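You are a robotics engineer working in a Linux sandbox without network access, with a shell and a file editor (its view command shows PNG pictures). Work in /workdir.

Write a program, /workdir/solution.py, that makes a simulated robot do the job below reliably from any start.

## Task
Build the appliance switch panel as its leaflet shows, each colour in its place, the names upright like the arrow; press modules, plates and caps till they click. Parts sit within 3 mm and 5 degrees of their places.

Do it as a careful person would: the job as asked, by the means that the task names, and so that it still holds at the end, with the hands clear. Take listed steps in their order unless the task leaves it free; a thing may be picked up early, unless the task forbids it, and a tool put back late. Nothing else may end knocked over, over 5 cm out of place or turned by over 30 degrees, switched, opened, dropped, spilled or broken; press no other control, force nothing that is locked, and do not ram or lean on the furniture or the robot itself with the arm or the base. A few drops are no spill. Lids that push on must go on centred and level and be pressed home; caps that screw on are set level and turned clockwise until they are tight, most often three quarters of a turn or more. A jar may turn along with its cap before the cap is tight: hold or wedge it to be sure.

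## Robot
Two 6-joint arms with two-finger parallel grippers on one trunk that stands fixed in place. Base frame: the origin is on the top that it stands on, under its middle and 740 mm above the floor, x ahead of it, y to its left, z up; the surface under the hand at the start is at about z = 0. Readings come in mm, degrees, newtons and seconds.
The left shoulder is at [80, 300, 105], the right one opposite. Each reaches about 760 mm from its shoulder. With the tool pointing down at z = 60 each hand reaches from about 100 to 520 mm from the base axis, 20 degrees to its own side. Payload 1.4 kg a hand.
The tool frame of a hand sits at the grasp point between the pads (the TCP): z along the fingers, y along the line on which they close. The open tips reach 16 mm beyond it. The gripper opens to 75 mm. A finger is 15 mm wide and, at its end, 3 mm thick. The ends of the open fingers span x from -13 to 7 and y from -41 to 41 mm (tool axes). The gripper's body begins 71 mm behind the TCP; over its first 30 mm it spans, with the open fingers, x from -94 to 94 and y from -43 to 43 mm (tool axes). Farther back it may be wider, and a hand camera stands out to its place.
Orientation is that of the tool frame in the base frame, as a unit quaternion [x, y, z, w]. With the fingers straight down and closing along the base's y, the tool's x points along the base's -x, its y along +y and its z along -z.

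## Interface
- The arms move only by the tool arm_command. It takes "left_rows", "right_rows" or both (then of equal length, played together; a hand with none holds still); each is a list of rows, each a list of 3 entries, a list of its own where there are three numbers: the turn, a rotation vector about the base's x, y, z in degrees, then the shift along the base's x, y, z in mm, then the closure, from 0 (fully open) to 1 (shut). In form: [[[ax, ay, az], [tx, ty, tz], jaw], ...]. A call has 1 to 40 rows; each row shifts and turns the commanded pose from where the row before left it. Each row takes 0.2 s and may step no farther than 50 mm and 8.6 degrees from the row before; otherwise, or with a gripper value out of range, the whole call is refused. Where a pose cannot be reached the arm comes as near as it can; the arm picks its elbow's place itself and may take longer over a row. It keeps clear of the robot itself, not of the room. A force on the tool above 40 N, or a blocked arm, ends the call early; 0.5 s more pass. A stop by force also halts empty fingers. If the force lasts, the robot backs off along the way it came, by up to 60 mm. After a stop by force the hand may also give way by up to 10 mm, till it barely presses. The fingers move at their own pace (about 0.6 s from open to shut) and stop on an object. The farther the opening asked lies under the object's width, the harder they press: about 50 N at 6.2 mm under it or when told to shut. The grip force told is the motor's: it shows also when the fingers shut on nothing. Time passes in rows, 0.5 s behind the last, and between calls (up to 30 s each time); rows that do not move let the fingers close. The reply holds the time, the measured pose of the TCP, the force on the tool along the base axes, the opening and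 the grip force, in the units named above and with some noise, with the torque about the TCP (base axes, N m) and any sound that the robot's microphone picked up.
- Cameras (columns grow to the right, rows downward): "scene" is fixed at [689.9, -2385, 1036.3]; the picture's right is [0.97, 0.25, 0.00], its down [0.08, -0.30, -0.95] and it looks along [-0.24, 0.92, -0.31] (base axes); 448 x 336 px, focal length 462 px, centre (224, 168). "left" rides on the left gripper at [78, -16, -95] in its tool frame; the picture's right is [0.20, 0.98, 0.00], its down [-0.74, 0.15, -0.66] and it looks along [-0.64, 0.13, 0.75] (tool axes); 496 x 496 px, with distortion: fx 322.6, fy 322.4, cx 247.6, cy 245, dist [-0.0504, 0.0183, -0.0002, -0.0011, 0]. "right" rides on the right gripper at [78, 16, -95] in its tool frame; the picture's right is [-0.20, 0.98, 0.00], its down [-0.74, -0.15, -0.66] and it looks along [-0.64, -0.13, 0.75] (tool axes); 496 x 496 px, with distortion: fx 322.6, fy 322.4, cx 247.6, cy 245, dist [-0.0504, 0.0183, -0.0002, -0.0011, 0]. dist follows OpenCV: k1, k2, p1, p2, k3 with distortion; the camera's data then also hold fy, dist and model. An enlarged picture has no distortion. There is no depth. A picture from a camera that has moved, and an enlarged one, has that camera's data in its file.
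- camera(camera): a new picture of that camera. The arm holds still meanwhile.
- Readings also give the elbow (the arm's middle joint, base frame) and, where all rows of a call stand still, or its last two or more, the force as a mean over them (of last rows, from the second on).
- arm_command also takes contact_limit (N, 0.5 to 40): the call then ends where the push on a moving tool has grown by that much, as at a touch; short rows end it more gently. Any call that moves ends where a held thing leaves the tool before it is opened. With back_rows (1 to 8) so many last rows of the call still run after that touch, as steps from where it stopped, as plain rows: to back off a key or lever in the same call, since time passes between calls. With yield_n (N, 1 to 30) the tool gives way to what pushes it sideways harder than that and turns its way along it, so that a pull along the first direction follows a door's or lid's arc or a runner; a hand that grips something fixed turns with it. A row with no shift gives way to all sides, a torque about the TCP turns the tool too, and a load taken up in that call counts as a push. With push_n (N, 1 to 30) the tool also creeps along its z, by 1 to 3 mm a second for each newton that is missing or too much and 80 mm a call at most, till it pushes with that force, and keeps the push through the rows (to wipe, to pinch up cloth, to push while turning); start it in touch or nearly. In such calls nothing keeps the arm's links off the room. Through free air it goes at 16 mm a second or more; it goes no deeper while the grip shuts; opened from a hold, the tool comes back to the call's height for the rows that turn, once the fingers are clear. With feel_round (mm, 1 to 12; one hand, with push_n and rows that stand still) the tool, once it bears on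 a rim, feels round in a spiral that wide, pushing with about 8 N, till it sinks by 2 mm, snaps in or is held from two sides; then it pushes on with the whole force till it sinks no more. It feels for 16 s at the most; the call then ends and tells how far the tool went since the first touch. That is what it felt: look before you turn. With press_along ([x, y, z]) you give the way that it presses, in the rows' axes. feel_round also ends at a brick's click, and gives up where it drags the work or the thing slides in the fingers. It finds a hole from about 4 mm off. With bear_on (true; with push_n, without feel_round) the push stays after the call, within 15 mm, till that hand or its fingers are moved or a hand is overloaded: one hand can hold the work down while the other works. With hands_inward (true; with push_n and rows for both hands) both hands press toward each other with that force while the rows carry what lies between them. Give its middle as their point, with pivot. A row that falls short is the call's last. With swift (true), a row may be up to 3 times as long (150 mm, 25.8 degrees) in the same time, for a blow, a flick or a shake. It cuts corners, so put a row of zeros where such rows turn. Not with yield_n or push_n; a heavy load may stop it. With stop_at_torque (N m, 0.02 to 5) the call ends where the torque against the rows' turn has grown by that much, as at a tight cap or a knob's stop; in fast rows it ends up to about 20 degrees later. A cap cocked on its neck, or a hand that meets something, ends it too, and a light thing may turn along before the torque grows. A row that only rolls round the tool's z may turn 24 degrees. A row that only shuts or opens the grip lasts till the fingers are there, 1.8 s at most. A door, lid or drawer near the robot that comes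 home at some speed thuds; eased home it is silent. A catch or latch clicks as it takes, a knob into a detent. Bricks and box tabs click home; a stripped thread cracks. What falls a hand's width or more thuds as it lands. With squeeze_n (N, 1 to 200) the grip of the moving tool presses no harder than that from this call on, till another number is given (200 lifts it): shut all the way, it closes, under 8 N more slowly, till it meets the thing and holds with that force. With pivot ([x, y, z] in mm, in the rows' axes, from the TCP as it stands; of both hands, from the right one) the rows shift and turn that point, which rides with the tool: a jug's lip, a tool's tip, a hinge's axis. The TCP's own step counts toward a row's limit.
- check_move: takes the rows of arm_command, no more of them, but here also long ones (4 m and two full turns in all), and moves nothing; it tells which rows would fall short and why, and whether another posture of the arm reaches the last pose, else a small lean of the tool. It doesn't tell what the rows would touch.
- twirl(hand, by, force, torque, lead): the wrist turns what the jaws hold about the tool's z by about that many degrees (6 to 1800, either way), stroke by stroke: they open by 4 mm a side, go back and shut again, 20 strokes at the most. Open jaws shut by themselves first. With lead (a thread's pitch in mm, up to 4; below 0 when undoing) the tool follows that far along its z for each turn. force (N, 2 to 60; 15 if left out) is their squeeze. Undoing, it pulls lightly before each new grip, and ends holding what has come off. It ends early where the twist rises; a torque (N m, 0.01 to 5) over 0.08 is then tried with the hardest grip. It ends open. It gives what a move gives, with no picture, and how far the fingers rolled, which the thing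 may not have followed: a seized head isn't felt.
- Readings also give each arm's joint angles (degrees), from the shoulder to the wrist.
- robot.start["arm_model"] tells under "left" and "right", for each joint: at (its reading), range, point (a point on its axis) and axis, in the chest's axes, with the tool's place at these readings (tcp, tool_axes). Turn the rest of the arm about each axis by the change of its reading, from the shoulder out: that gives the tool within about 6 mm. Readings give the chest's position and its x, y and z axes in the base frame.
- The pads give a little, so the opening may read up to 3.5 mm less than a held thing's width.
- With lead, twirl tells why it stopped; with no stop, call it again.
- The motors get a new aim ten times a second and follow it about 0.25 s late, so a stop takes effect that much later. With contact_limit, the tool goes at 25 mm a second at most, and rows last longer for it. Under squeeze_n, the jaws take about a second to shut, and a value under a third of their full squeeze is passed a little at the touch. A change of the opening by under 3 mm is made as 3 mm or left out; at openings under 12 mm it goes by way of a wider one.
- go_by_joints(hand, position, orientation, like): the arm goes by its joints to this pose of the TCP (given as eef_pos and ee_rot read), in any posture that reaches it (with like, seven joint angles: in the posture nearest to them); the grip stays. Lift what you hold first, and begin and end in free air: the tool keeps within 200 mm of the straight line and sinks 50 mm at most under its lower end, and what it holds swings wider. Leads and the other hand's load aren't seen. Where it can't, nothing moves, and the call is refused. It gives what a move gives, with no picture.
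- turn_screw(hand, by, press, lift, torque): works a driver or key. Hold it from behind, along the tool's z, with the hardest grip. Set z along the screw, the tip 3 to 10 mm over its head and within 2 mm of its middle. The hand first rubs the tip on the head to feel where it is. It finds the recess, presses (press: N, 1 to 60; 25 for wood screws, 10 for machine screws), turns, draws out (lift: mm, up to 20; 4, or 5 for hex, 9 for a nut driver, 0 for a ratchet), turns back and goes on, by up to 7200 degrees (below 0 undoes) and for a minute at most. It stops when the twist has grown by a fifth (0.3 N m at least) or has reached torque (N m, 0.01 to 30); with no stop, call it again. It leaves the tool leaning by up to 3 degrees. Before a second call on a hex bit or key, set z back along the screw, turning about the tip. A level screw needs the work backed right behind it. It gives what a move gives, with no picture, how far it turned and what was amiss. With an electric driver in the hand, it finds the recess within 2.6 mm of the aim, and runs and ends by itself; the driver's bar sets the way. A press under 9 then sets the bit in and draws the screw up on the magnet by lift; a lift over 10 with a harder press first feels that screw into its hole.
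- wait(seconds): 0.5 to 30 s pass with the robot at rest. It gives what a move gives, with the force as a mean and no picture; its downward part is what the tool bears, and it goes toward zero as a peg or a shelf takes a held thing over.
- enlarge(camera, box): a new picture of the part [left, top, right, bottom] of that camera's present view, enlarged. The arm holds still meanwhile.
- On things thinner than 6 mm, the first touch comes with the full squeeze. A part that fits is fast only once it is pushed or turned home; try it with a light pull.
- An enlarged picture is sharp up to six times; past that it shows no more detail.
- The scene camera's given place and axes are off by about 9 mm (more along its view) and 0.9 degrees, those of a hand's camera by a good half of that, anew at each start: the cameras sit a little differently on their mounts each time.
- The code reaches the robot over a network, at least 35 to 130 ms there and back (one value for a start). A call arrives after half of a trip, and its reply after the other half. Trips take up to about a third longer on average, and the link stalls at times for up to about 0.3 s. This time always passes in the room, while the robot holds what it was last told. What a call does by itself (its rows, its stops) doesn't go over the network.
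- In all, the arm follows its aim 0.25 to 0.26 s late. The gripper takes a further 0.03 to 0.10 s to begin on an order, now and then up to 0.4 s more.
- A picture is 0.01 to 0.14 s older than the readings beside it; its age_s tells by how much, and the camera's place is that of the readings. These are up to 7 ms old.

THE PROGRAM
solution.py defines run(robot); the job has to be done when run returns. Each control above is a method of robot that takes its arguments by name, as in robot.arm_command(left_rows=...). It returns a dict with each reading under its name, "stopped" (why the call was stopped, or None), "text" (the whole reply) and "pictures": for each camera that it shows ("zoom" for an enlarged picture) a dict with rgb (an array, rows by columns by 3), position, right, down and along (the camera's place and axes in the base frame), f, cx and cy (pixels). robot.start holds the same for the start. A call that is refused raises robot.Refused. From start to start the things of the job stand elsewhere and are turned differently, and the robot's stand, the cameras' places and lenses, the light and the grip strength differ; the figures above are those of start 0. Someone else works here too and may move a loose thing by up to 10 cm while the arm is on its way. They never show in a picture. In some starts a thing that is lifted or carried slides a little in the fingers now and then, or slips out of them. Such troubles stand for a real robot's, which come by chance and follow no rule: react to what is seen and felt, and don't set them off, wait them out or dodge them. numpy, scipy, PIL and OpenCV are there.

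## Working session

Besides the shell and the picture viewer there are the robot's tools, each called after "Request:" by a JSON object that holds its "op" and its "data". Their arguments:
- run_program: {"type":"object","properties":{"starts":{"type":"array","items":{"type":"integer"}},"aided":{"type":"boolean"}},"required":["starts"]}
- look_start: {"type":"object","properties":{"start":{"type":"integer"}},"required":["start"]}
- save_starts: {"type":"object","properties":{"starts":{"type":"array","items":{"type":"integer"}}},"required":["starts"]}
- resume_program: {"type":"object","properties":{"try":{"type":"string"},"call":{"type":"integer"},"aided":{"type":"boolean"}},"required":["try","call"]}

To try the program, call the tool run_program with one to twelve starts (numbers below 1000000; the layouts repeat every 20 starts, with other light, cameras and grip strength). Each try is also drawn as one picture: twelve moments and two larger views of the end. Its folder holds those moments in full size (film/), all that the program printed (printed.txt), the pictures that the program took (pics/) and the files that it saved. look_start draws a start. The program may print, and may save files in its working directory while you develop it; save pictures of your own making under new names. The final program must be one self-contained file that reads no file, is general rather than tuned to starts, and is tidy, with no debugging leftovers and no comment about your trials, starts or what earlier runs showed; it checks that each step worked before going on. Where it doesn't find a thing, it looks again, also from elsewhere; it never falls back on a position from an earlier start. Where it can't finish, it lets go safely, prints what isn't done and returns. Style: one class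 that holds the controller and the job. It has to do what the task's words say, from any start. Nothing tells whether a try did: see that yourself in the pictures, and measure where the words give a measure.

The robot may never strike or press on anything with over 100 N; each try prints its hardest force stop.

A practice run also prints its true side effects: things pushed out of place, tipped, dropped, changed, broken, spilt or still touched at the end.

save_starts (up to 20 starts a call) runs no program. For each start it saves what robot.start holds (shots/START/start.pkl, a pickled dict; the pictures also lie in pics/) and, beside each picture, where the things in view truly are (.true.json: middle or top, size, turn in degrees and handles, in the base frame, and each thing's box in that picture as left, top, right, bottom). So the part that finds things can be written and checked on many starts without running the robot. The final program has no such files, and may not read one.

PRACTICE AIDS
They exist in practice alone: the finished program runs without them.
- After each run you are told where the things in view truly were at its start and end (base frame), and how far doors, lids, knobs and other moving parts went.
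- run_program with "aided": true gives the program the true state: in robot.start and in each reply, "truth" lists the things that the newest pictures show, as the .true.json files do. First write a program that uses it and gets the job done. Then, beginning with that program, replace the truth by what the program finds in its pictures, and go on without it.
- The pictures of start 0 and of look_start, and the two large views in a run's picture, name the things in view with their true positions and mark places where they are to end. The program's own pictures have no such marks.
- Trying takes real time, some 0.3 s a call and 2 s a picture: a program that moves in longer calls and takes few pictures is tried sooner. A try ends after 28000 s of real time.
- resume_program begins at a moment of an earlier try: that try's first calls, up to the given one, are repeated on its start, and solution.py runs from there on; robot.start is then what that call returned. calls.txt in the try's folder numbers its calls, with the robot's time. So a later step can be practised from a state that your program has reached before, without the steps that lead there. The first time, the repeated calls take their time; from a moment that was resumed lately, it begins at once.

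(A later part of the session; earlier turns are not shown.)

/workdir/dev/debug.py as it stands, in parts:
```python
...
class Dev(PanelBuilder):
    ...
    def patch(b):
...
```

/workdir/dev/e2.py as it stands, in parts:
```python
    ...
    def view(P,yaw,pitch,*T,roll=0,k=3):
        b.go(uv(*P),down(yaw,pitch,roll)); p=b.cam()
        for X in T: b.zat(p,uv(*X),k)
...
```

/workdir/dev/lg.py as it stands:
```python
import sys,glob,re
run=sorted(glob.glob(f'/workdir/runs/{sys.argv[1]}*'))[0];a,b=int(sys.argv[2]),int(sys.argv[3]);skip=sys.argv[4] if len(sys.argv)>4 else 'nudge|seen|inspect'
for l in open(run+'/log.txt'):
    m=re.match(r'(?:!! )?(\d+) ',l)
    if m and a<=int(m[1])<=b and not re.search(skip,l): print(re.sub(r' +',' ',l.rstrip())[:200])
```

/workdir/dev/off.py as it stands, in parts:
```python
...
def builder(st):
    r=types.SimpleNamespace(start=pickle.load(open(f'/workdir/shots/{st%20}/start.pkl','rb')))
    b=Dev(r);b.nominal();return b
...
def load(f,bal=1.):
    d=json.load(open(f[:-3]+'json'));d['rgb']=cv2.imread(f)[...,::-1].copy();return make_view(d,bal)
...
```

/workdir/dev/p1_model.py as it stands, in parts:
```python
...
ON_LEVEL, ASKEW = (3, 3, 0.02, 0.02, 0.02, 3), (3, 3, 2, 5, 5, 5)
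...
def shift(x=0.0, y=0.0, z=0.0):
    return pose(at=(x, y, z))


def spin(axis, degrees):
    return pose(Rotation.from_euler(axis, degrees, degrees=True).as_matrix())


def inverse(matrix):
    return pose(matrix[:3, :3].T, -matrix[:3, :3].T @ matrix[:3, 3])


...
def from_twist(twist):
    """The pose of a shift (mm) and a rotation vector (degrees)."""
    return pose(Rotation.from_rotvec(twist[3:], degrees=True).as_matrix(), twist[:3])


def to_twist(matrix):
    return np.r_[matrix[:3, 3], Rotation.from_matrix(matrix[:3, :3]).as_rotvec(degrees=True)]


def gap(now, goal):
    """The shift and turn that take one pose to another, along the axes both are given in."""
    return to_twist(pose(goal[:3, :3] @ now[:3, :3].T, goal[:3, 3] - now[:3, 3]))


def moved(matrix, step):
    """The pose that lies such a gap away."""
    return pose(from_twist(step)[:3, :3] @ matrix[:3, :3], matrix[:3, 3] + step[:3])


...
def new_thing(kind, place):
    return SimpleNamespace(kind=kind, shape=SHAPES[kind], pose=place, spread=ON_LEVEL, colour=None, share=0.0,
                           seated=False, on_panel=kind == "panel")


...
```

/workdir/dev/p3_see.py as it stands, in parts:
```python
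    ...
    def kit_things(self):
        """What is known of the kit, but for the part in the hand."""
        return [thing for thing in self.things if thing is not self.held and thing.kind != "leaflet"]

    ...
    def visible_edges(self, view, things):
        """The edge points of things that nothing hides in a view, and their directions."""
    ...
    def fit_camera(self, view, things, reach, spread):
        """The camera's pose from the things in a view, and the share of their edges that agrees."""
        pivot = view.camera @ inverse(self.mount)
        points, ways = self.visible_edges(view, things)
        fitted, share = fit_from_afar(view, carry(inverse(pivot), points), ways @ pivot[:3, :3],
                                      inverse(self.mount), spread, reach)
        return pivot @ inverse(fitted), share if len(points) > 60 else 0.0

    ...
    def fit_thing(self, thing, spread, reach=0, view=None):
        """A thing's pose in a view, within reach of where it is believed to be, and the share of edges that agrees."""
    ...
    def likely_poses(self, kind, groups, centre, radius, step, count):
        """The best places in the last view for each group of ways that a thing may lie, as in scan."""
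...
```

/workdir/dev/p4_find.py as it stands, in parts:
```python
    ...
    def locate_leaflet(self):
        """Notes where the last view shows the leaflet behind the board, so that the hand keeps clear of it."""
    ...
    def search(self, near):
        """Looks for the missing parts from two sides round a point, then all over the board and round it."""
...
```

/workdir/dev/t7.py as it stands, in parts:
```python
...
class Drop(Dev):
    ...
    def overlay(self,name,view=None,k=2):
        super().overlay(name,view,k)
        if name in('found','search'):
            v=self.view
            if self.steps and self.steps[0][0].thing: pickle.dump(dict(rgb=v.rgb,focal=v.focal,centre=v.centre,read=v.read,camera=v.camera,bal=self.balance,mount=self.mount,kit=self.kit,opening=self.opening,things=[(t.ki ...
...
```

Request:
{"op": "run_program", "data": {"starts": [200,203,207,209,211,305,306,308]}}

```text
start 200: the program ran to its end; ended at 1249 s after 1100 calls; force stops 0; side effects: none; picture: runs/028_start200/film.png
truly, at the start (base frame, mm): grid frame middle [219.0, -14.0, 24.0], turned -45.0 degrees; grid frame middle [158.0, -75.0, 24.0], turned -45.0 degrees; front plate middle [622.0, -417.0, 26.0], turned -45.0 degrees; front plate middle [561.0, -478.0, 26.0], turned -45.0 degrees; red switch module middle [495.0, -537.0, 31.0], turned -45.0 degrees; fuse holder middle [184.0, -226.0, 31.0], turned -45.0 degrees; yellow switch module middle [410.0, -453.0, 31.0], turned -45.0 degrees; fuse holder middle [141.0, -184.0, 31.0], turned -45.0 degrees; green switch module middle [537.0, -580.0, 31.0], turned -45.0 degrees; fuse holder middle [99.0, -141.0, 31.0], turned -45.0 degrees; blue switch module middle [453.0, -495.0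, 31.0], turned -45.0 degrees; fuse holder middle [57.0, -99.0, 31.0], turned -45.0 degrees; tiled switch panel middle [357.0, -279.0, 42.0], turned -45.0 degrees; switch panel leaflet middle [536.0, -90.0, 133.0], turned -48.0 degrees; switch kit board middle [357.0, -279.0, 13.0], turned -45.0 degrees
truly, at the end (base frame, mm): grid frame middle [385.0, -251.0, 70.0], turned -45.0 degrees; grid frame middle [329.0, -308.0, 70.0], turned -45.0 degrees; front plate middle [386.0, -251.0, 79.0], turned -46.0 degrees; front plate middle [329.0, -308.0, 80.0], turned -46.0 degrees; red switch module middle [356.0, -222.0, 70.0], turned -46.0 degrees; fuse holder middle [339.0, -318.0, 70.0], turned -45.0 degrees; fuse cap middle [359.0, -337.0, 97.0], turned -44.0 degrees; yellow switch module middle [375.0, -241.0, 70.0], turned -45.0 degrees; fuse holder middle [358.0, -338.0, 70.0], turned -45.0 degrees; fuse cap middle [319.0, -298.0, 97.0], turned -45.0 degrees; green switch module middle [395.0, -261.0, 71.0], turned -45.0 degrees; fuse holder middle [319.0, -298.0, 70.0], turned -45.0 degrees; fuse cap middle [339.0, -317.0, 97.0], turned -42.0 degrees; blue switch module middle [415.0, -281.0, 71.0], turned -45.0 degrees; fuse holder middle [299.0, -278.0, 70.0], turned -45.0 degrees; fuse cap middle [299.0, -278.0, 97.0], turned -39.0 degrees
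!! 563 arm_command 648.9 stopped in row 4 (right hand): the held thing left the tool; the commanded pose is now the measured one []
564 SLIPPED plate 1 [284.  90.  71.]
564 AGAIN plate 1 [array([284.,  90.,  71.])]
576 found plate None [282.  88.  20.  -0.   0.   0.] 0.79 False
!! 770 arm_command 899.4 None ['heard: pop']
The panel is built.
END placed 20 calls 1100 pics 492 clock 1244.3 real 2157 cpu 235

start 203: the program ran to its end; ended at 1221 s after 1074 calls; force stops 0; side effects: none; picture: runs/028_start203/film.png
truly, at the start (base frame, mm): grid frame middle [219.0, -14.0, 24.0], turned -45.0 degrees; grid frame middle [158.0, -75.0, 24.0], turned -45.0 degrees; front plate middle [622.0, -417.0, 26.0], turned -45.0 degrees; front plate middle [561.0, -478.0, 26.0], turned -45.0 degrees; red switch module middle [495.0, -537.0, 31.0], turned -45.0 degrees; fuse holder middle [184.0, -226.0, 31.0], turned -45.0 degrees; fuse cap middle [457.0, -410.0, 20.0], turned -45.0 degrees; yellow switch module middle [410.0, -453.0, 31.0], turned -45.0 degrees; fuse holder middle [141.0, -184.0, 31.0], turned -45.0 degrees; fuse cap middle [487.0, -380.0, 20.0], turned -45.0 degrees; green switch module middle [537.0, -580.0, 31.0], turned -45.0 degrees; fuse holder middle [99.0, -141.0, 31.0], turned -45.0 degrees; blue switch module middle [453.0, -495.0, 31.0], turned -45.0 degrees; fuse holder middle [57.0, -99.0, 31.0], turned -45.0 degrees; switch panel leaflet middle [500.0, -54.0, 133.0], turned -45.0 degrees; tiled switch panel middle [357.0, -279.0, 42.0], turned -45.0 degrees
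truly, at the end (base frame, mm): grid frame middle [329.0, -308.0, 70.0], turned -45.0 degrees; grid frame middle [385.0, -251.0, 70.0], turned -45.0 degrees; front plate middle [329.0, -308.0, 79.0], turned -45.0 degrees; front plate middle [386.0, -251.0, 79.0], turned -45.0 degrees; red switch module middle [355.0, -222.0, 70.0], turned -45.0 degrees; fuse holder middle [299.0, -278.0, 70.0], turned -45.0 degrees; fuse cap middle [319.0, -298.0, 97.0], turned -43.0 degrees; yellow switch module middle [375.0, -241.0, 70.0], turned -45.0 degrees; fuse holder middle [359.0, -337.0, 70.0], turned -45.0 degrees; fuse cap middle [359.0, -337.0, 97.0], turned -42.0 degrees; green switch module middle [395.0, -261.0, 70.0], turned -45.0 degrees; fuse holder middle [319.0, -298.0, 70.0], turned -45.0 degrees; fuse cap middle [339.0, -317.0, 97.0], turned -44.0 degrees; blue switch module middle [415.0, -281.0, 70.0], turned -45.0 degrees; fuse holder middle [339.0, -318.0, 70.0], turned -45.0 degrees; fuse cap middle [299.0, -278.0, 97.0], turned -39.0 degrees
The panel is built.
END placed 20 calls 1074 pics 481 clock 1216.4 real 2173 cpu 226

start 207: the program ran to its end; ended at 1272 s after 1164 calls; force stops 0; side effects: none; picture: runs/028_start207/film.png
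truly, at the start (base frame, mm): grid frame middle [219.0, -14.0, 24.0], turned -45.0 degrees; grid frame middle [158.0, -75.0, 24.0], turned -45.0 degrees; front plate middle [622.0, -417.0, 26.0], turned -45.0 degrees; front plate middle [561.0, -478.0, 26.0], turned -45.0 degrees; red switch module middle [495.0, -537.0, 31.0], turned -45.0 degrees; fuse holder middle [184.0, -226.0, 31.0], turned -45.0 degrees; yellow switch module middle [410.0, -453.0, 31.0], turned -45.0 degrees; fuse holder middle [141.0, -184.0, 31.0], turned -45.0 degrees; green switch module middle [537.0, -580.0, 31.0], turned -45.0 degrees; fuse holder middle [99.0, -141.0, 31.0], turned -45.0 degrees; blue switch module middle [453.0, -495.0, 31.0], turned -45.0 degrees; fuse holder middle [57.0, -99.0, 31.0], turned -45.0 degrees; fuse cap middle [548.0, -319.0, 20.0], turned -45.0 degrees; tiled switch panel middle [357.0, -279.0, 42.0], turned -45.0 degrees; switch kit board middle [357.0, -279.0, 13.0], turned -45.0 degrees; switch panel leaflet middle [560.0, -94.0, 133.0], turned -45.0 degrees
truly, at the end (base frame, mm): grid frame middle [329.0, -308.0, 70.0], turned -45.0 degrees; grid frame middle [385.0, -251.0, 70.0], turned -45.0 degrees; front plate middle [329.0, -307.0, 79.0], turned -45.0 degrees; front plate middle [386.0, -251.0, 79.0], turned -45.0 degrees; red switch module middle [356.0, -221.0, 70.0], turned -45.0 degrees; fuse holder middle [339.0, -317.0, 70.0], turned -45.0 degrees; fuse cap middle [359.0, -337.0, 97.0], turned -40.0 degrees; yellow switch module middle [376.0, -241.0, 70.0], turned -45.0 degrees; fuse holder middle [358.0, -337.0, 70.0], turned -46.0 degrees; fuse cap middle [339.0, -317.0, 97.0], turned -41.0 degrees; green switch module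 middle [395.0, -261.0, 70.0], turned -46.0 degrees; fuse holder middle [299.0, -278.0, 70.0], turned -45.0 degrees; fuse cap middle [319.0, -297.0, 97.0], turned -43.0 degrees; blue switch module middle [415.0, -281.0, 70.0], turned -45.0 degrees; fuse holder middle [319.0, -298.0, 70.0], turned -45.0 degrees; fuse cap middle [299.0, -278.0, 97.0], turned -28.0 degrees
1150 panel [-2.28  0.33  0.    0.    0.    0.11] 0.75
The panel is built.
END placed 20 calls 1164 pics 524 clock 1267.2 real 2201 cpu 247

start 209: the program ran to its end; ended at 1224 s after 1077 calls; force stops 0; side effects: none; picture: runs/028_start209/film.png
truly, at the start (base frame, mm): grid frame middle [219.0, -14.0, 24.0], turned -45.0 degrees; grid frame middle [158.0, -75.0, 24.0], turned -45.0 degrees; front plate middle [622.0, -417.0, 26.0], turned -45.0 degrees; front plate middle [561.0, -478.0, 26.0], turned -45.0 degrees; red switch module middle [495.0, -537.0, 31.0], turned -45.0 degrees; yellow switch module middle [410.0, -453.0, 31.0], turned -45.0 degrees; green switch module middle [537.0, -580.0, 31.0], turned -45.0 degrees; blue switch module middle [453.0, -495.0, 31.0], turned -45.0 degrees; fuse holder middle [57.0, -99.0, 31.0], turned -45.0 degrees; switch panel leaflet middle [481.0, -27.0, 133.0], turned -48.0 degrees; tiled switch panel middle [357.0, -279.0, 42.0], turned -45.0 degrees; switch kit board middle [357.0, -279.0, 13.0], turned -45.0 degrees
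truly, at the end (base frame, mm): grid frame middle [329.0, -308.0, 70.0], turned -45.0 degrees; grid frame middle [385.0, -251.0, 70.0], turned -45.0 degrees; front plate middle [386.0, -251.0, 79.0], turned -45.0 degrees; front plate middle [329.0, -308.0, 79.0], turned -45.0 degrees; red switch module middle [356.0, -221.0, 70.0], turned -45.0 degrees; fuse holder middle [299.0, -278.0, 70.0], turned -45.0 degrees; fuse cap middle [359.0, -337.0, 97.0], turned -40.0 degrees; yellow switch module middle [375.0, -241.0, 70.0], turned -45.0 degrees; fuse holder middle [359.0, -337.0, 70.0], turned -45.0 degrees; fuse cap middle [339.0, -317.0, 97.0], turned -38.0 degrees; green switch module middle [395.0, -261.0, 70.0], turned -46.0 degrees; fuse holder middle [319.0, -298.0, 70.0], turned -45.0 degrees; fuse cap middle [299.0, -278.0, 97.0], turned -40.0 degrees; blue switch module middle [415.0, -281.0, 70.0], turned -46.0 degrees; fuse holder middle [339.0, -318.0, 70.0], turned -45.0 degrees; fuse cap middle [319.0, -298.0, 97.0], turned -39.0 degrees
662 sits plate 2 [ 4.1   0.16  0.   -0.   -0.   -0.21] 0.69
The panel is built.
END placed 20 calls 1077 pics 488 clock 1219.1 real 2209 cpu 227

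start 211: the program ran to its end; ended at 1238 s after 1100 calls; force stops 0; side effects: none; picture: runs/028_start211/film.png
truly, at the start (base frame, mm): grid frame middle [219.0, -14.0, 24.0], turned -45.0 degrees; grid frame middle [158.0, -75.0, 24.0], turned -45.0 degrees; front plate middle [622.0, -417.0, 26.0], turned -45.0 degrees; front plate middle [561.0, -478.0, 26.0], turned -45.0 degrees; red switch module middle [495.0, -537.0, 31.0], turned -45.0 degrees; fuse holder middle [184.0, -226.0, 31.0], turned -45.0 degrees; yellow switch module middle [410.0, -453.0, 31.0], turned -45.0 degrees; fuse holder middle [141.0, -184.0, 31.0], turned -45.0 degrees; green switch module middle [537.0, -580.0, 31.0], turned -45.0 degrees; fuse holder middle [99.0, -141.0, 31.0], turned -45.0 degrees; blue switch module middle [453.0, -495.0, 31.0], turned -45.0 degrees; fuse holder middle [57.0, -99.0, 31.0], turned -45.0 degrees; tiled switch panel middle [357.0, -279.0, 42.0], turned -45.0 degrees; switch kit board middle [357.0, -279.0, 13.0], turned -45.0 degrees; switch panel leaflet middle [559.0, -108.0, 133.0], turned -48.0 degrees
truly, at the end (base frame, mm): grid frame middle [385.0, -251.0, 70.0], turned -45.0 degrees; grid frame middle [329.0, -308.0, 70.0], turned -45.0 degrees; front plate middle [386.0, -251.0, 79.0], turned -45.0 degrees; front plate middle [329.0, -308.0, 80.0], turned -45.0 degrees; red switch module middle [356.0, -222.0, 71.0], turned -45.0 degrees; fuse holder middle [319.0, -298.0, 70.0], turned -46.0 degrees; fuse cap middle [359.0, -337.0, 97.0], turned -41.0 degrees; yellow switch module middle [376.0, -241.0, 71.0], turned -45.0 degrees; fuse holder middle [359.0, -337.0, 70.0], turned -45.0 degrees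; fuse cap middle [299.0, -278.0, 97.0], turned -40.0 degrees; green switch module middle [395.0, -261.0, 71.0], turned -45.0 degrees; fuse holder middle [299.0, -278.0, 70.0], turned -44.0 degrees; fuse cap middle [339.0, -317.0, 97.0], turned -48.0 degrees; blue switch module middle [415.0, -281.0, 71.0], turned -44.0 degrees; fuse holder middle [339.0, -318.0, 70.0], turned -45.0 degrees; fuse cap middle [319.0, -298.0, 97.0], turned -39.0 degrees
!! 648 arm_command 761.1 None ['heard: pop']
The panel is built.
END placed 20 calls 1100 pics 499 clock 1232.6 real 2093 cpu 228

start 305: the program ran to its end; ended at 1235 s after 1103 calls; force stops 0; side effects: none; picture: runs/028_start305/film.png
truly, at the start (base frame, mm): grid frame middle [219.0, -14.0, 24.0], turned -45.0 degrees; grid frame middle [158.0, -75.0, 24.0], turned -45.0 degrees; front plate middle [622.0, -417.0, 26.0], turned -45.0 degrees; front plate middle [561.0, -478.0, 26.0], turned -45.0 degrees; red switch module middle [495.0, -537.0, 31.0], turned -45.0 degrees; yellow switch module middle [410.0, -453.0, 31.0], turned -45.0 degrees; green switch module middle [537.0, -580.0, 31.0], turned -45.0 degrees; blue switch module middle [453.0, -495.0, 31.0], turned -45.0 degrees; tiled switch panel middle [357.0, -279.0, 42.0], turned -45.0 degrees; switch panel leaflet middle [527.0, -85.0, 133.0], turned -45.0 degrees; switch kit board middle [357.0, -279.0, 13.0], turned -45.0 degrees
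truly, at the end (base frame, mm): grid frame middle [329.0, -308.0, 70.0], turned -45.0 degrees; grid frame middle [385.0, -251.0, 70.0], turned -45.0 degrees; front plate middle [329.0, -308.0, 79.0], turned -45.0 degrees; front plate middle [386.0, -251.0, 79.0], turned -45.0 degrees; red switch module middle [356.0, -222.0, 70.0], turned -45.0 degrees; fuse holder middle [319.0, -298.0, 70.0], turned -46.0 degrees; fuse cap middle [359.0, -337.0, 97.0], turned -44.0 degrees; yellow switch module middle [376.0, -241.0, 70.0], turned -45.0 degrees; fuse holder middle [358.0, -338.0, 70.0], turned -45.0 degrees; fuse cap middle [319.0, -298.0, 97.0], turned -42.0 degrees; green switch module middle [395.0, -261.0, 70.0], turned -45.0 degrees; fuse holder middle [299.0, -278.0, 70.0], turned -44.0 degrees; fuse cap middle [339.0, -317.0, 97.0], turned -49.0 degrees; blue switch module middle [415.0, -281.0, 71.0], turned -45.0 degrees; fuse holder middle [339.0, -318.0, 70.0], turned -45.0 degrees; fuse cap middle [299.0, -278.0, 97.0], turned -34.0 degrees
!! 597 arm_command 691.1 stopped in row 8 (right hand): the held thing left the tool; the commanded pose is now the measured one []
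598 SLIPPED plate 2 [287.  90.  38.]
598 AGAIN plate 2 [array([287.,  90.,  38.])]
610 found plate None [282.  87.  20.   0.  -0.   0.] 0.89 False
The panel is built.
END placed 20 calls 1103 pics 494 clock 1230.0 real 2123 cpu 237

start 306: the program ran to its end; ended at 1286 s after 1099 calls; force stops 0; side effects: none; picture: runs/028_start306/film.png
truly, at the start (base frame, mm): grid frame middle [219.0, -14.0, 24.0], turned -45.0 degrees; grid frame middle [158.0, -75.0, 24.0], turned -45.0 degrees; front plate middle [622.0, -417.0, 26.0], turned -45.0 degrees; front plate middle [561.0, -478.0, 26.0], turned -45.0 degrees; red switch module middle [495.0, -537.0, 31.0], turned -45.0 degrees; fuse holder middle [184.0, -226.0, 31.0], turned -45.0 degrees; yellow switch module middle [410.0, -453.0, 31.0], turned -45.0 degrees; fuse holder middle [141.0, -184.0, 31.0], turned -45.0 degrees; green switch module middle [537.0, -580.0, 31.0], turned -45.0 degrees; fuse holder middle [99.0, -141.0, 31.0], turned -45.0 degrees; blue switch module middle [453.0, -495.0, 31.0], turned -45.0 degrees; fuse holder middle [57.0, -99.0, 31.0], turned -45.0 degrees; switch panel leaflet middle [507.0, -57.0, 133.0], turned -48.0 degrees; tiled switch panel middle [357.0, -279.0, 42.0], turned -45.0 degrees; switch kit board middle [357.0, -279.0, 13.0], turned -45.0 degrees
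truly, at the end (base frame, mm): grid frame middle [385.0, -251.0, 70.0], turned -45.0 degrees; grid frame middle [329.0, -308.0, 70.0], turned -45.0 degrees; front plate middle [386.0, -251.0, 79.0], turned -45.0 degrees; front plate middle [329.0, -307.0, 79.0], turned -45.0 degrees; red switch module middle [356.0, -221.0, 70.0], turned -45.0 degrees; fuse holder middle [319.0, -298.0, 70.0], turned -45.0 degrees; fuse cap middle [299.0, -278.0, 97.0], turned -41.0 degrees; yellow switch module middle [375.0, -241.0, 70.0], turned -45.0 degrees; fuse holder middle [359.0, -337.0, 70.0], turned -44.0 degrees; fuse cap middle [359.0, -337.0, 97.0], turned -41.0 degrees; green switch module middle [395.0, -261.0, 70.0], turned -45.0 degrees; fuse holder middle [299.0, -278.0, 70.0], turned -45.0 degrees; fuse cap middle [339.0, -317.0, 97.0], turned -40.0 degrees; blue switch module middle [415.0, -281.0, 70.0], turned -45.0 degrees; fuse holder middle [339.0, -318.0, 70.0], turned -45.0 degrees; fuse cap middle [319.0, -298.0, 97.0], turned -40.0 degrees
The panel is built.
END placed 20 calls 1099 pics 497 clock 1280.5 real 2240 cpu 238

start 308: the program ran to its end; ended at 1362 s after 1164 calls; force stops 0; side effects: none; picture: runs/028_start308/film.png
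truly, at the start (base frame, mm): grid frame middle [219.0, -14.0, 24.0], turned -45.0 degrees; grid frame middle [158.0, -75.0, 24.0], turned -45.0 degrees; front plate middle [622.0, -417.0, 26.0], turned -45.0 degrees; front plate middle [561.0, -478.0, 26.0], turned -45.0 degrees; red switch module middle [495.0, -537.0, 31.0], turned -45.0 degrees; fuse holder middle [184.0, -226.0, 31.0], turned -45.0 degrees; yellow switch module middle [410.0, -453.0, 31.0], turned -45.0 degrees; fuse holder middle [141.0, -184.0, 31.0], turned -45.0 degrees; green switch module middle [537.0, -580.0, 31.0], turned -45.0 degrees; fuse holder middle [99.0, -141.0, 31.0], turned -45.0 degrees; blue switch module middle [453.0, -495.0, 31.0], turned -45.0 degrees; fuse holder middle [57.0, -99.0, 31.0], turned -45.0 degrees; switch panel leaflet middle [464.0, -29.0, 133.0], turned -47.0 degrees; tiled switch panel middle [357.0, -279.0, 42.0], turned -45.0 degrees; switch kit board middle [357.0, -279.0, 13.0], turned -45.0 degrees
truly, at the end (base frame, mm): grid frame middle [385.0, -251.0, 70.0], turned -45.0 degrees; grid frame middle [329.0, -308.0, 70.0], turned -45.0 degrees; front plate middle [386.0, -251.0, 79.0], turned -45.0 degrees; front plate middle [329.0, -307.0, 79.0], turned -45.0 degrees; red switch module middle [355.0, -222.0, 70.0], turned -45.0 degrees; fuse holder middle [319.0, -298.0, 70.0], turned -44.0 degrees; fuse cap middle [339.0, -317.0, 97.0], turned -39.0 degrees; yellow switch module middle [375.0, -241.0, 70.0], turned -45.0 degrees; fuse holder middle [358.0, -338.0, 70.0], turned -45.0 degrees; fuse cap middle [359.0, -337.0, 97.0], turned -40.0 degrees; green switch module middle [395.0, -261.0, 70.0], turned -45.0 degrees; fuse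 holder middle [299.0, -278.0, 70.0], turned -45.0 degrees; fuse cap middle [319.0, -298.0, 97.0], turned -40.0 degrees; blue switch module middle [415.0, -281.0, 70.0], turned -45.0 degrees; fuse holder middle [339.0, -318.0, 70.0], turned -45.0 degrees; fuse cap middle [299.0, -278.0, 97.0], turned -37.0 degrees
13 leaflet [-20. 438.   0.  -0.  -0.  -5.] 0.0
73 held [ 0.15  0.05 -2.3   0.2  -0.47 -0.33] 0.76 0.81 51.0
The panel is built.
END placed 20 calls 1164 pics 529 clock 1357.3 real 2318 cpu 247
```

```bash
cd /workdir/dev; python3 lg.py 028_start200 600 775 'nudge|seen|inspect|refit|held|align|closed'; echo ----; python3 lg.py 028_start211 590 670 'nudge|seen|inspect|refit|held|align|closed'
```

```text
625 sunk plate off [-0.26 -1.12 1.7 -0.6 0.75 0.08] fit [-0.3 -1.06 1.73 -0.79 0.8 0.06] 0.8 F None 51.1
626 push 8 False [1.01, 0.56, 7.65] [-0.85 -1.5 0.35 -0.63 0.99 0.08]
627 push 14 False [0.83, 0.33, 13.43] [-1.04 -2.29 -1.03 -0.78 1.14 -0.04]
!! 628 arm_command 733.0 None ['heard: snap']
628 push 20 True [0.96, 0.4, 19.43] [-1.98 -4.4 -3.1 -1.18 1.42 -0.11]
629 push 26 True [2.03, 0.32, 23.72] [-3.08 -6.29 -7.79 -1.87 1.8 -0.12]
630 push 32 True [1.12, 0.95, 31.16] [-3.16 -6.84 -8.33 -2.02 1.89 -0.16]
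635 look True 0.53
635 sits plate 1 [ 0.87 0.52 0. -0. -0. -0.53] 0.72
636 part plate 2 [286. 5. 20. 0. -0. 0.] [-279. 5. -40. -0. -25. -0.] 52.0 16 0
675 sunk plate off [-0.02 -0.22 2.46 -1.04 0.85 -0.03] fit [-0.31 -0.08 3.51 0.74 1.1 -0.33] 0.63 F None 51.1
676 push 8 False [-1.02, -0.18, 4.91] [-0.81 -0.41 1.58 -1.16 1.14 0. ]
677 push 14 False [-0.99, 0.83, 10.48] [-1.05 -1.06 0.69 -1.27 1.45 -0.22]
!! 678 arm_command 797.5 None ['heard: snap']
678 push 20 True [-1.31, -0.85, 16.69] [-2.13 -1.69 -1.7 -1.49 1.77 -0.27]
679 push 26 True [0.13, -0.77, 22.16] [-3.82 -3.92 -5.99 -2.08 2.44 -0.31]
680 push 32 True [-1.79, -1.24, 29.07] [-4.19 -4.26 -6.36 -2.14 2.58 -0.31]
685 sits plate 2 [ 0.48 0.23 0. -0. -0. -0.57] 0.64
686 part black fuse 4 [-165. -9. 15. 0. 0. 0.] [165. -9. -49. -0. 0. -60.] 6.2 16 0
709 holder [-0.1 -0.14 0. -0. -0. -0.38] 0.8
713 holder [-0.06 -0.12 0. -0. -0. -0.12] 0.75
720 sunk fuse off [-0.41 -0.09 11.77 -0.41 0.71 1.24] fit [-0.85 -0.11 11.77 -0.55 1.28 1.24] 0.59 F None 5.3
728 sits black fuse 4 [-0.22 0.05 0. -0. 0. 0. ] 0.83
729 part red fuse 3 [-165. 63. 15. 0. 0. 0.] [165. 63. -49. -0. 0. -60.] 6.2 16 0
752 holder [ 0.17 -0.06 0. -0. -0. -0.29] 0.84
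756 holder [ 0.1 -0.05 0. 0. -0. 0.14] 0.73
767 sunk fuse off [-0.2 -0.2 11.08 -0.82 0.76 1.25] fit [-0.27 -0.35 10.88 -0.86 0.83 1.25] 0.65 F None 5.3
!! 770 arm_command 899.4 None ['heard: pop']
!! 771 arm_command 901.4 None ['heard: snap']
775 sits red fuse 3 [ 0.02 -0. 0. -0. 0. -0. ] 0.84
----
598 sunk plate off [-0.04 -0.83 2.43 -0.71 1.11 -0.21] fit [-0.08 -0.73 2.54 -0.88 1.04 -0.18] 0.79 F None 51.2
599 push 8 False [0.26, 0.5, 6.2] [-1.26 -0.93 1.15 -0.81 1.45 -0.1 ]
600 push 14 False [-0.07, -0.22, 12.07] [-2.49 -1.42 -0.77 -0.93 1.79 -0.25]
601 push 20 False [-0.25, -0.58, 17.9] [-2.97 -2.48 -1.65 -1.18 1.95 -0.28]
!! 602 arm_command 698.5 None ['heard: snap']
602 push 26 True [0.26, -0.87, 21.45] [-4.23 -4.84 -7.34 -2.05 2.49 -0.24]
603 push 32 True [-0.33, -0.57, 29.43] [-4.87 -5.13 -8.3 -2.14 2.66 -0.27]
608 look True 0.55
608 sits plate 1 [ 0.58 -1. 0. -0. 0. -0.38] 0.82
609 part plate 2 [284. 4. 20. 0. 0. 0.] [-279. 4. -40. -0. -20. -0.] 52.0 16 0
641 sunk plate off [-0.46 -0.23 2.3 -1.45 1.14 0.24] fit [-0.37 -0.26 2.15 -2. 0.76 0.3 ] 0.77 F None 51.2
642 push 8 False [1.1, 0.35, 7.9] [-0.87 -0.62 1.75 -1.46 1.31 0.12]
643 push 14 False [-0.54, 0.01, 11.3] [-1.46 -0.77 0.24 -1.53 1.5 0.13]
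!! 644 arm_command 755.9 None ['heard: snap']
644 push 20 True [-0.74, -0.78, 17.22] [-2.7 -1.24 -0.63 -1.7 1.81 0.22]
645 push 26 True [-0.56, -0.51, 21.13] [-4.47 -3.29 -5.21 -2.43 2.65 0.14]
646 push 32 True [-0.12, -0.87, 29.65] [-5.37 -2.84 -5.97 -2.45 2.74 0.24]
!! 648 arm_command 761.1 None ['heard: pop']
!! 649 arm_command 763.3 None ['heard: snap']
651 sits plate 2 [ 0.61 0.08 0. -0. -0. -0.11] 0.7
652 part black fuse 4 [-165. 100. 15. 0. 0. 0.] [165. 100. -49. -0. 0. -60.] 6.2 16 0
```

View /workdir/runs/028_start211/film.png

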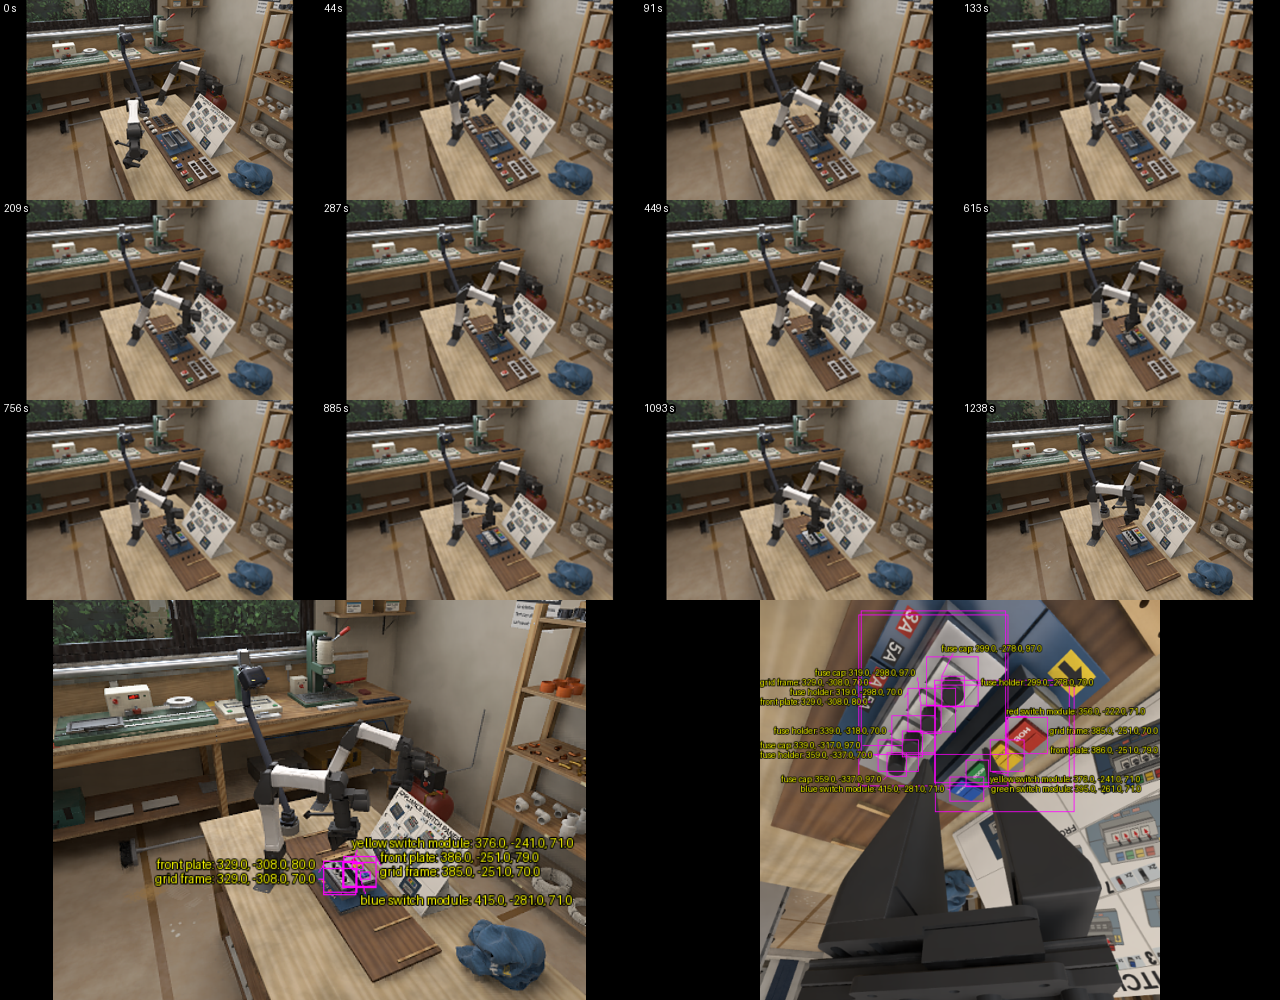

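```bash
cd /workdir/runs; sed -n '764,775p' 028_start200/calls.txt | cut -c1-260; echo; sed -n '644,652p' 028_start211/calls.txt | cut -c1-260; ls 028_start200 | grep -E "^o07[5-8]"; ls 028_start200 | grep -v "^o\|^state" ; grep -h "pop" 02[0-8]*/log.txt | cut -c1-100; grep -l pop 02*/log.txt
```

```text
764 891.3 s camera
765 891.8 s enlarge
766 894.5 s arm_command
767 894.5 s camera
768 897.3 s arm_command
769 898.3 s arm_command
770 899.4 s arm_command
771 901.4 s arm_command
772 902.6 s arm_command
773 904.0 s arm_command
774 904.0 s camera
775 904.7 s enlarge

644 755.9 s arm_command
645 757.3 s arm_command
646 758.7 s arm_command
647 759.9 s arm_command
648 761.1 s arm_command
649 763.3 s arm_command
650 764.7 s arm_command
651 764.7 s camera
652 765.7 s check_move
o0752_arrived.jpg
o0765_hover.jpg
o0775_sits.jpg
calls.txt
film
film.png
log.txt
pics
printed.txt
solution.py
!! 627 arm_command 750.0 None ['heard: pop']
!! 770 arm_command 899.4 None ['heard: pop']
!! 648 arm_command 761.1 None ['heard: pop']
026_start211/log.txt
028_start200/log.txt
028_start211/log.txt
```

```bash
cd /workdir/dev; for s in 200 203 207 209 211 305 306 308; do echo "== $s"; grep -E "snap|push" ../runs/028_start$s/log.txt | python3 -c "
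import sys,re
out=[];last=False
for l in sys.stdin:
    m=re.match(r'(\d+) push (\d+) (\w+)',l)
    if m:
        if m[2]=='8': last=False
        if m[3]=='True' and not last: out.append(m[2]);last=True
print(' '.join(out))"; grep -c snap ../runs/028_start$s/log.txt; grep -E "sits" ../runs/028_start$s/log.txt | python3 -c "
import sys,re
for l in sys.stdin:
    m=re.search(r'\[(.*)\] ([\d.]+)',l);v=[float(x) for x in m[1].split()]
    if float(m[2])<0.62 or max(abs(v[0]),abs(v[1]))>1.2: print('  ',re.sub(' +',' ',l.strip()))"; done
```

```text
== 200
26 20 20 26 26 20 20 26 20 20 20 20 32 20
15
   248 sits green switch 3 [0.49 0.5 0. 0. 0. 0.51] 0.61
== 203
26 26 26 26 26 26 20 26 20 26 26 26 20 20
14
   1067 sits green switch 3 [-0.6 -1.47 0. 0. -0. 1.06] 0.82
== 207
20 20 20 20 20 20 26 32 20 20 20 14 20 26
14
   1155 sits blue switch 4 [-0.88 -1.33 -0. 0. -0. -0.1 ] 0.58
   1156 sits green switch 3 [ 0.08 -1.29 -0. 0. -0. -0.56] 0.7
   1157 sits yellow switch 2 [-1. -1.38 -0. 0. -0. 0.05] 0.66
== 209
20 26 26 20 26 26 26 20 20 26 20 26 20 20
14
   662 sits plate 2 [ 4.1 0.16 0. -0. -0. -0.21] 0.69
== 211
20 20 20 26 20 26 26 26 26 20 20 20 20 20
15
== 305
20 20 20 20 26 26 26 20 20 26 20 20 20 26
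14
== 306
20 20 26 26 26 26 26 20 20 20 20 26 20 20
14
   604 sits plate 1 [ 1.4 0.32 0. -0. 0. -0.45] 0.78
== 308
26 26 20 26 26 26 26 26 20 20 20 20 26 14
14
   1160 sits plate 2 [ 0.04 -0.12 -0. 0. -0. -0.03] 0.61
```

```bash
cd /workdir/dev; python3 lg.py 026_start211 612 640 'nudge|seen|inspect|refit|held|align|closed'; ls ../runs/028_start211/state* ../runs/028_start200/state* | tr '\n' ' ' | sed 's#../runs/##g' | cut -c1-1800; python3 -c "
import json,glob
d=json.load(open(glob.glob('/workdir/shots/0/pics/*right*.true.json')[0]));print(str(d)[:700])"
```

```text
626 sunk plate off [-0.5 0.26 2.38 -1.02 1.04 0.16] fit [-0.47 0.25 2.33 -1.36 0.96 0.23] 0.79 F None 51.2
!! 627 arm_command 750.0 None ['heard: pop']
!! 628 arm_command 751.4 None ['heard: snap']
629 click 12
629 pressed [0.54, 0.94, 12.12] [-0.31 -0.64 0.42 -1.08 1.31 0.22]
634 sits plate 2 [-0.27 0.18 1.52 -0.21 -0.03 0.01] 0.82
635 part black fuse 4 [-165. -9. 15. 0. 0. 0.] [ -0. -0. -34. -0. 0. -60.] 16 0
028_start200/state_0042_surveyed.pkl 028_start200/state_0101_placed.pkl 028_start200/state_0148_placed.pkl 028_start200/state_0194_placed.pkl 028_start200/state_0246_placed.pkl 028_start200/state_0298_placed.pkl 028_start200/state_0344_placed.pkl 028_start200/state_0390_placed.pkl 028_start200/state_0440_placed.pkl 028_start200/state_0495_placed.pkl 028_start200/state_0544_placed.pkl 028_start200/state_0563_lost.pkl 028_start200/state_0634_placed.pkl 028_start200/state_0684_placed.pkl 028_start200/state_0726_placed.pkl 028_start200/state_0773_placed.pkl 028_start200/state_0822_placed.pkl 028_start200/state_0869_placed.pkl 028_start200/state_0922_placed.pkl 028_start200/state_0970_placed.pkl 028_start200/state_1021_placed.pkl 028_start200/state_1079_placed.pkl 028_start211/state_0042_surveyed.pkl 028_start211/state_0111_placed.pkl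 028_start211/state_0150_placed.pkl 028_start211/state_0201_placed.pkl 028_start211/state_0257_placed.pkl 028_start211/state_0310_placed.pkl 028_start211/state_0358_placed.pkl 028_start211/state_0408_placed.pkl 028_start211/state_0456_placed.pkl 028_start211/state_0502_placed.pkl 028_start211/state_0554_placed.pkl 028_start211/state_0607_placed.pkl 028_start211/state_0650_placed.pkl 028_start211/state_0702_placed.pkl 028_start211/state_0746_placed.pkl 028_start211/state_0794_placed.pkl 028_start211/state_0846_placed.pkl 028_start211/state_0896_placed.pkl 028_start211/state_0954_placed.pkl 028_start211/state_1028_placed.pkl 028_start211/state_1079_placed.pkl 
{'time_s': 0.0, 'things': [{'name': 'grid frame', 'centre': [219.0, -14.0, 24.0], 'size': [146.0, 52.0, 7.0], 'yaw': -45.0, 'tilt': 0, 'foot_top_z': [20.0, 27.0]}, {'name': 'grid frame', 'centre': [158.0, -75.0, 24.0], 'size': [146.0, 52.0, 7.0], 'yaw': -45.0, 'tilt': 0, 'foot_top_z': [20.0, 27.0]}, {'name': 'front plate', 'centre': [622.0, -417.0, 26.0], 'size': [146.0, 52.0, 12.0], 'yaw': -45.0, 'tilt': 0, 'foot_top_z': [20.0, 33.0], 'box': [476, 388, 503, 421]}, {'name': 'front plate', 'centre': [561.0, -478.0, 26.0], 'size': [146.0, 52.0, 12.0], 'yaw': -45.0, 'tilt': 0, 'foot_top_z': [20.0, 33.0], 'box': [365, 402, 382, 415]}, {'name': 'red switch module', 'centre': [495.0, -537.0, 31.0]
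```

```bash
cd /workdir/runs; grep -h leaflet 028*/log.txt | sed 's/  */ /g'; head -16 028_start308/calls.txt | tr '\n' ';'; ls 028_start308/pics | head -30 | grep png | tr '\n' ' '; python3 -c "
import cv2,glob,numpy as np
ims=[]
for s in (308,209,306):
    fs=sorted(glob.glob(f'028_start{s}/pics/*.png'))
    k=[i for i,f in enumerate(fs) if 'zoom' in f][0]
    r=[f for f in fs[:k] if 'right' in f][-1]
    ims.append(cv2.imread(r)[::-1,::-1])
cv2.imwrite('/tmp/m.png',np.hstack(ims))"
```

```text
12 leaflet [-19. 171. 0. -0. -0. -3.] 0.68
12 leaflet [-71. 171. -0. -0. -0. -0.] 0.78
12 leaflet [ 8. 186. 0. -0. 0. -0.] 0.76
13 leaflet [-91. 176. 0. 0. -0. -3.] 0.79
12 leaflet [ 16. 174. 0. -0. -0. -3.] 0.74
12 leaflet [-39. 169. -0. -0. -0. -0.] 0.7
12 leaflet [-50. 174. -0. -0. 0. -3.] 0.74
13 leaflet [-20. 438. 0. -0. -0. -5.] 0.0
1 2.8 s arm_command;2 8.1 s arm_command;3 8.9 s go_by_joints;4 9.0 s camera;5 10.9 s check_move;6 12.4 s arm_command;7 13.2 s go_by_joints;8 13.3 s camera;9 16.6 s arm_command;10 17.4 s go_by_joints;11 17.5 s camera;12 18.0 s enlarge;13 18.2 s enlarge;14 18.7 s check_move;15 21.7 s arm_command;16 22.6 s go_by_joints;000_left.png 000_right.png 000_scene.png 005_right.png 010_right.png 013_right.png 014_zoom.png 015_zoom.png 020_right.png 021_zoom.png 023_zoom.png 024_zoom.png 025_zoom.png 026_zoom.png 027_zoom.png 
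```

View /tmp/m.png

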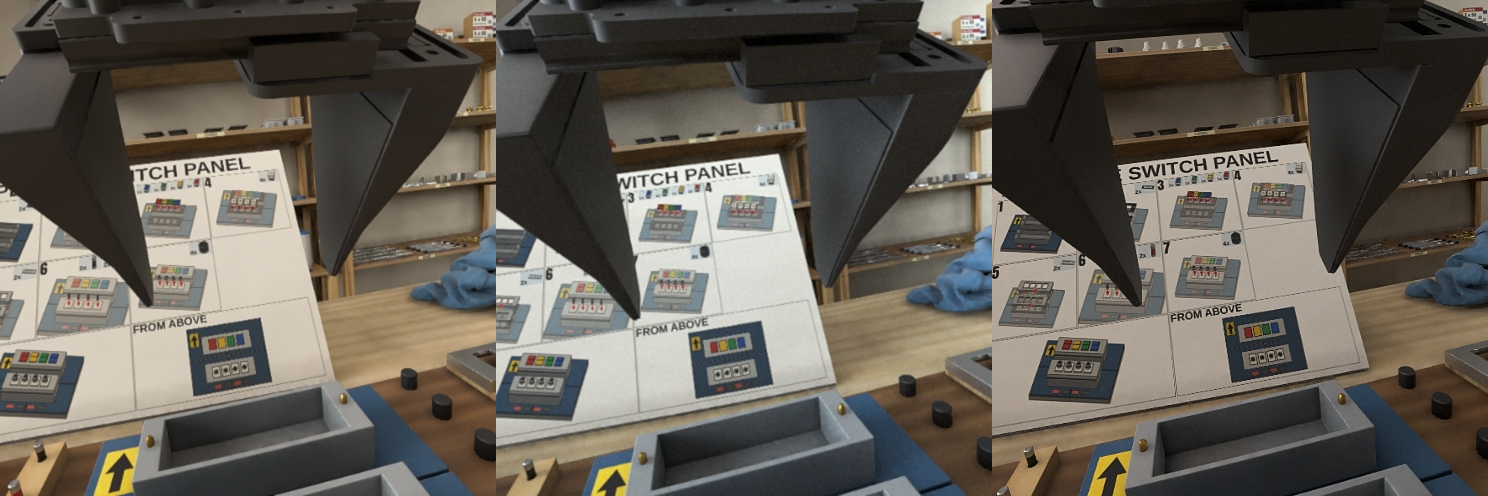

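```bash
cd /workdir/dev; cat >> off.py <<'EOF'
def replay(run,pic,state=None):
    r=sorted(glob.glob(f'/workdir/runs/{run}*'))[0]
    d=pickle.load(open(sorted(glob.glob(r+f'/state_{state or ""}*'))[0],'rb'))
    b=builder(0);told=b.mount;b.__dict__.update(d);b.patch()
    b.view=load(f'{r}/pics/{pic:03d}_right.png',b.balance);b.view.camera=inverse(b.kit)@b.view.read@inverse(told)@b.mount
    b.view.camera,s=b.fit_camera(b.view,b.kit_things(),44,(8,8,8,3,3,3));print('share',s)
    return b
EOF
cat > h6.py <<'EOF'
from off import *
import os;os.chdir('/tmp')
b=replay('028_start308',13);b.things=[b.board,b.panel]
for p in b.likely_poses('leaflet',[[spin('z',y) for y in np.arange(-12,12.1,1.5)]],(0,290),150,4,10):
    t=new_thing('leaflet',p);q,s=b.fit_thing(t,ON_LEVEL,6);print(to_twist(p).round(1),to_twist(q).round(1),round(s,2))
t=new_thing('leaflet',shift(-101,158)@spin('z',-2));q,s=b.fit_thing(t,ON_LEVEL,6);print('true',to_twist(q).round(1),s,len(b.visible_edges(b.view,[t])[0]))
b.things.append(t);b.overlay('l');os.system('cp o0000_l.jpg m.jpg')
EOF
python3 h6.py
```

```text
share 0.6279650651337376
[-104.  154.    0.    0.    0.   -3.] [-104.6  153.1   -0.     0.     0.    -3.9] 0.86
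[-96.  186.    0.    0.    0.   -4.5] [-96.1 183.4  -0.   -0.    0.   -4.3] 0.56
[-20. 418.   0.   0.   0.  -3.] [-20. 418.   0.  -0.  -0.  -3.] 0.0
[-96. 174.   0.   0.   0.  -3.] [-99.8 168.8  -0.   -0.    0.   -3.9] 0.66
[-84. 174.   0.   0.   0.   0.] [-87.4 170.9  -0.   -0.    0.   -0.5] 0.54
[ -8. 422.   0.   0.   0.   0.] [ -8. 422.   0.   0.   0.   0.] 0.0
[-88. 154.   0.   0.   0.  -3.] [-87.8 155.3   0.    0.   -0.   -1.3] 0.5
[-112.  174.    0.    0.    0.  -12.] [-114.4  173.1   -0.    -0.    -0.   -10.2] 0.4
[-92.  198.    0.    0.    0.   -4.5] [-90.8 199.9   0.    0.   -0.   -4.1] 0.41
[104. 170.   0.   0.   0.  -3.] [105.8 165.9  -0.   -0.   -0.   -1.7] 0.48
true [-101.8  163.1    0.    -0.     0.    -4. ] 0.6949938485491999 97
```

```bash
cd /workdir/dev; cat > h6.py <<'EOF'
from off import *
import os;os.chdir('/tmp')
b=replay('028_start308',13);c0=b.view.camera;b.things=[b.board,b.panel]
rng=np.random.default_rng(0)
for k in range(5):
    b.view.camera=c0@from_twist(rng.normal(size=6)*(3,3,3,1.5,1.5,1.5))
    b.view.camera,s=b.fit_camera(b.view,b.things,16,(3,3,3,1,1,1));print(round(s,2),gap(c0,b.view.camera).round(1))
    b.verbose=True;b.locate_leaflet();b.things=[b.board,b.panel]
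EOF
python3 h6.py; head -12 ../runs/028_start308/log.txt | cut -c1-150
```

```text
share 0.6279650651337376
0.75 [-0.7 -6.2  2.9  0.7  0.8  0.2]
0 leaflet [-20. 438.   0.  -0.  -0.  -5.] 0.0
0.85 [-0.5 -7.1  4.7  0.5  0.7  0.2]
0 leaflet [-20. 438.   0.  -0.  -0.  -5.] 0.0
0.67 [ 1.9 -3.1 -1.4  1.   0.7  0. ]
0 leaflet [-16. 438.   0.  -0.  -0.  -5.] 0.0
0.82 [-0.2 -7.1  4.7  0.5  0.8  0.2]
0 leaflet [-20. 438.   0.  -0.  -0.  -5.] 0.0
0.85 [-0.4 -7.1  4.6  0.5  0.7  0.2]
0 leaflet [-20. 438.   0.  -0.  -0.  -5.] 0.0
8 labels [np.float64(0.5), np.float64(0.0), np.float64(0.46), np.float64(0.0)]
13 leaflet [-20. 438.   0.  -0.  -0.  -5.] 0.0
17 seen frame [290.   7.  20.   0.  -0.  -0.] 0.55 False
17 seen frame [291.   7.  20.   0.  -0.  -0.] 0.56 False
17 seen plate [321.   9.  12.  -0.  -0.  -0.] 0.5 False
17 seen plate [285.   4.  20.   0.  -0.  -0.] 0.72 False
17 seen plate [257.   4.  20.   0.   0.  -0.] 0.51 False
17 seen plate [313.   4.  20.   0.   0.  -0.] 0.54 False
17 seen plate [285.  91.  20.   0.  -0.  -0.] 0.79 False
17 seen switch [280. -85.  12.  -0.  -0.  -2.] 0.73 False
17 seen switch [160. -85.  12.  -0.  -0.  -0.] 0.79 False
17 seen switch [220. -85.  12.   0.   0.   0.] 0.76 False
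```

```bash
cd /workdir/dev; cat > h6.py <<'EOF'
from off import *
import os;os.chdir('/tmp')
b=replay('028_start308',13);c0=b.view.camera;b.things=[b.board,b.panel]
b.view.camera=moved(c0,np.array([-0.4,-7.1,4.6,0.5,0.7,0.2]))
for p in b.likely_poses('leaflet',[[spin('z',y) for y in np.arange(-12,12.1,1.5)]],(0,290),150,4,10):
    t=new_thing('leaflet',p);q,s=b.fit_thing(t,ON_LEVEL,6);print(to_twist(p).round(1),to_twist(q).round(1),round(s,2))
t=new_thing('leaflet',shift(-101,158)@spin('z',-2));q,s=b.fit_thing(t,ON_LEVEL,6);print('true',to_twist(q).round(1),s,len(b.visible_edges(b.view,[t])[0]))
b.things.append(t);b.overlay('l');os.system('cp o0000_l.jpg m.jpg')
EOF
python3 h6.py
```

```text
share 0.6279650651337376
[-20.  438.    0.    0.    0.   -4.5] [-20.  438.    0.   -0.   -0.   -4.5] 0.0
[ -8.  438.    0.    0.    0.   -1.5] [ -8.  438.    0.   -0.   -0.   -1.5] 0.0
[-24.  426.    0.    0.    0.   -4.5] [-24.  426.    0.   -0.   -0.   -4.5] 0.0
[-128.   438.     0.     0.     0.    -1.5] [-128.   438.     0.    -0.    -0.    -1.5] 0.0
[-32.  434.    0.    0.    0.   -7.5] [-32.  434.    0.   -0.   -0.   -7.5] 0.0
[  8. 438.   0.   0.   0.  -3.] [  8. 438.   0.  -0.  -0.  -3.] 0.0
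[-36.  382.    0.    0.    0.   -4.5] [-36.  382.    0.   -0.   -0.   -4.5] 0.0
[-12.  426.    0.    0.    0.   -1.5] [-12.  426.    0.   -0.   -0.   -1.5] 0.0
[108. 434.   0.   0.   0.  12.] [108. 434.   0.   0.   0.  12.] 0.0
[ 44. 438.   0.   0.   0.  -3.] [ 44. 438.   0.  -0.  -0.  -3.] 0.0
true [-99.9 161.2   0.    0.   -0.   -2.5] 0.6748926908478349 93
```

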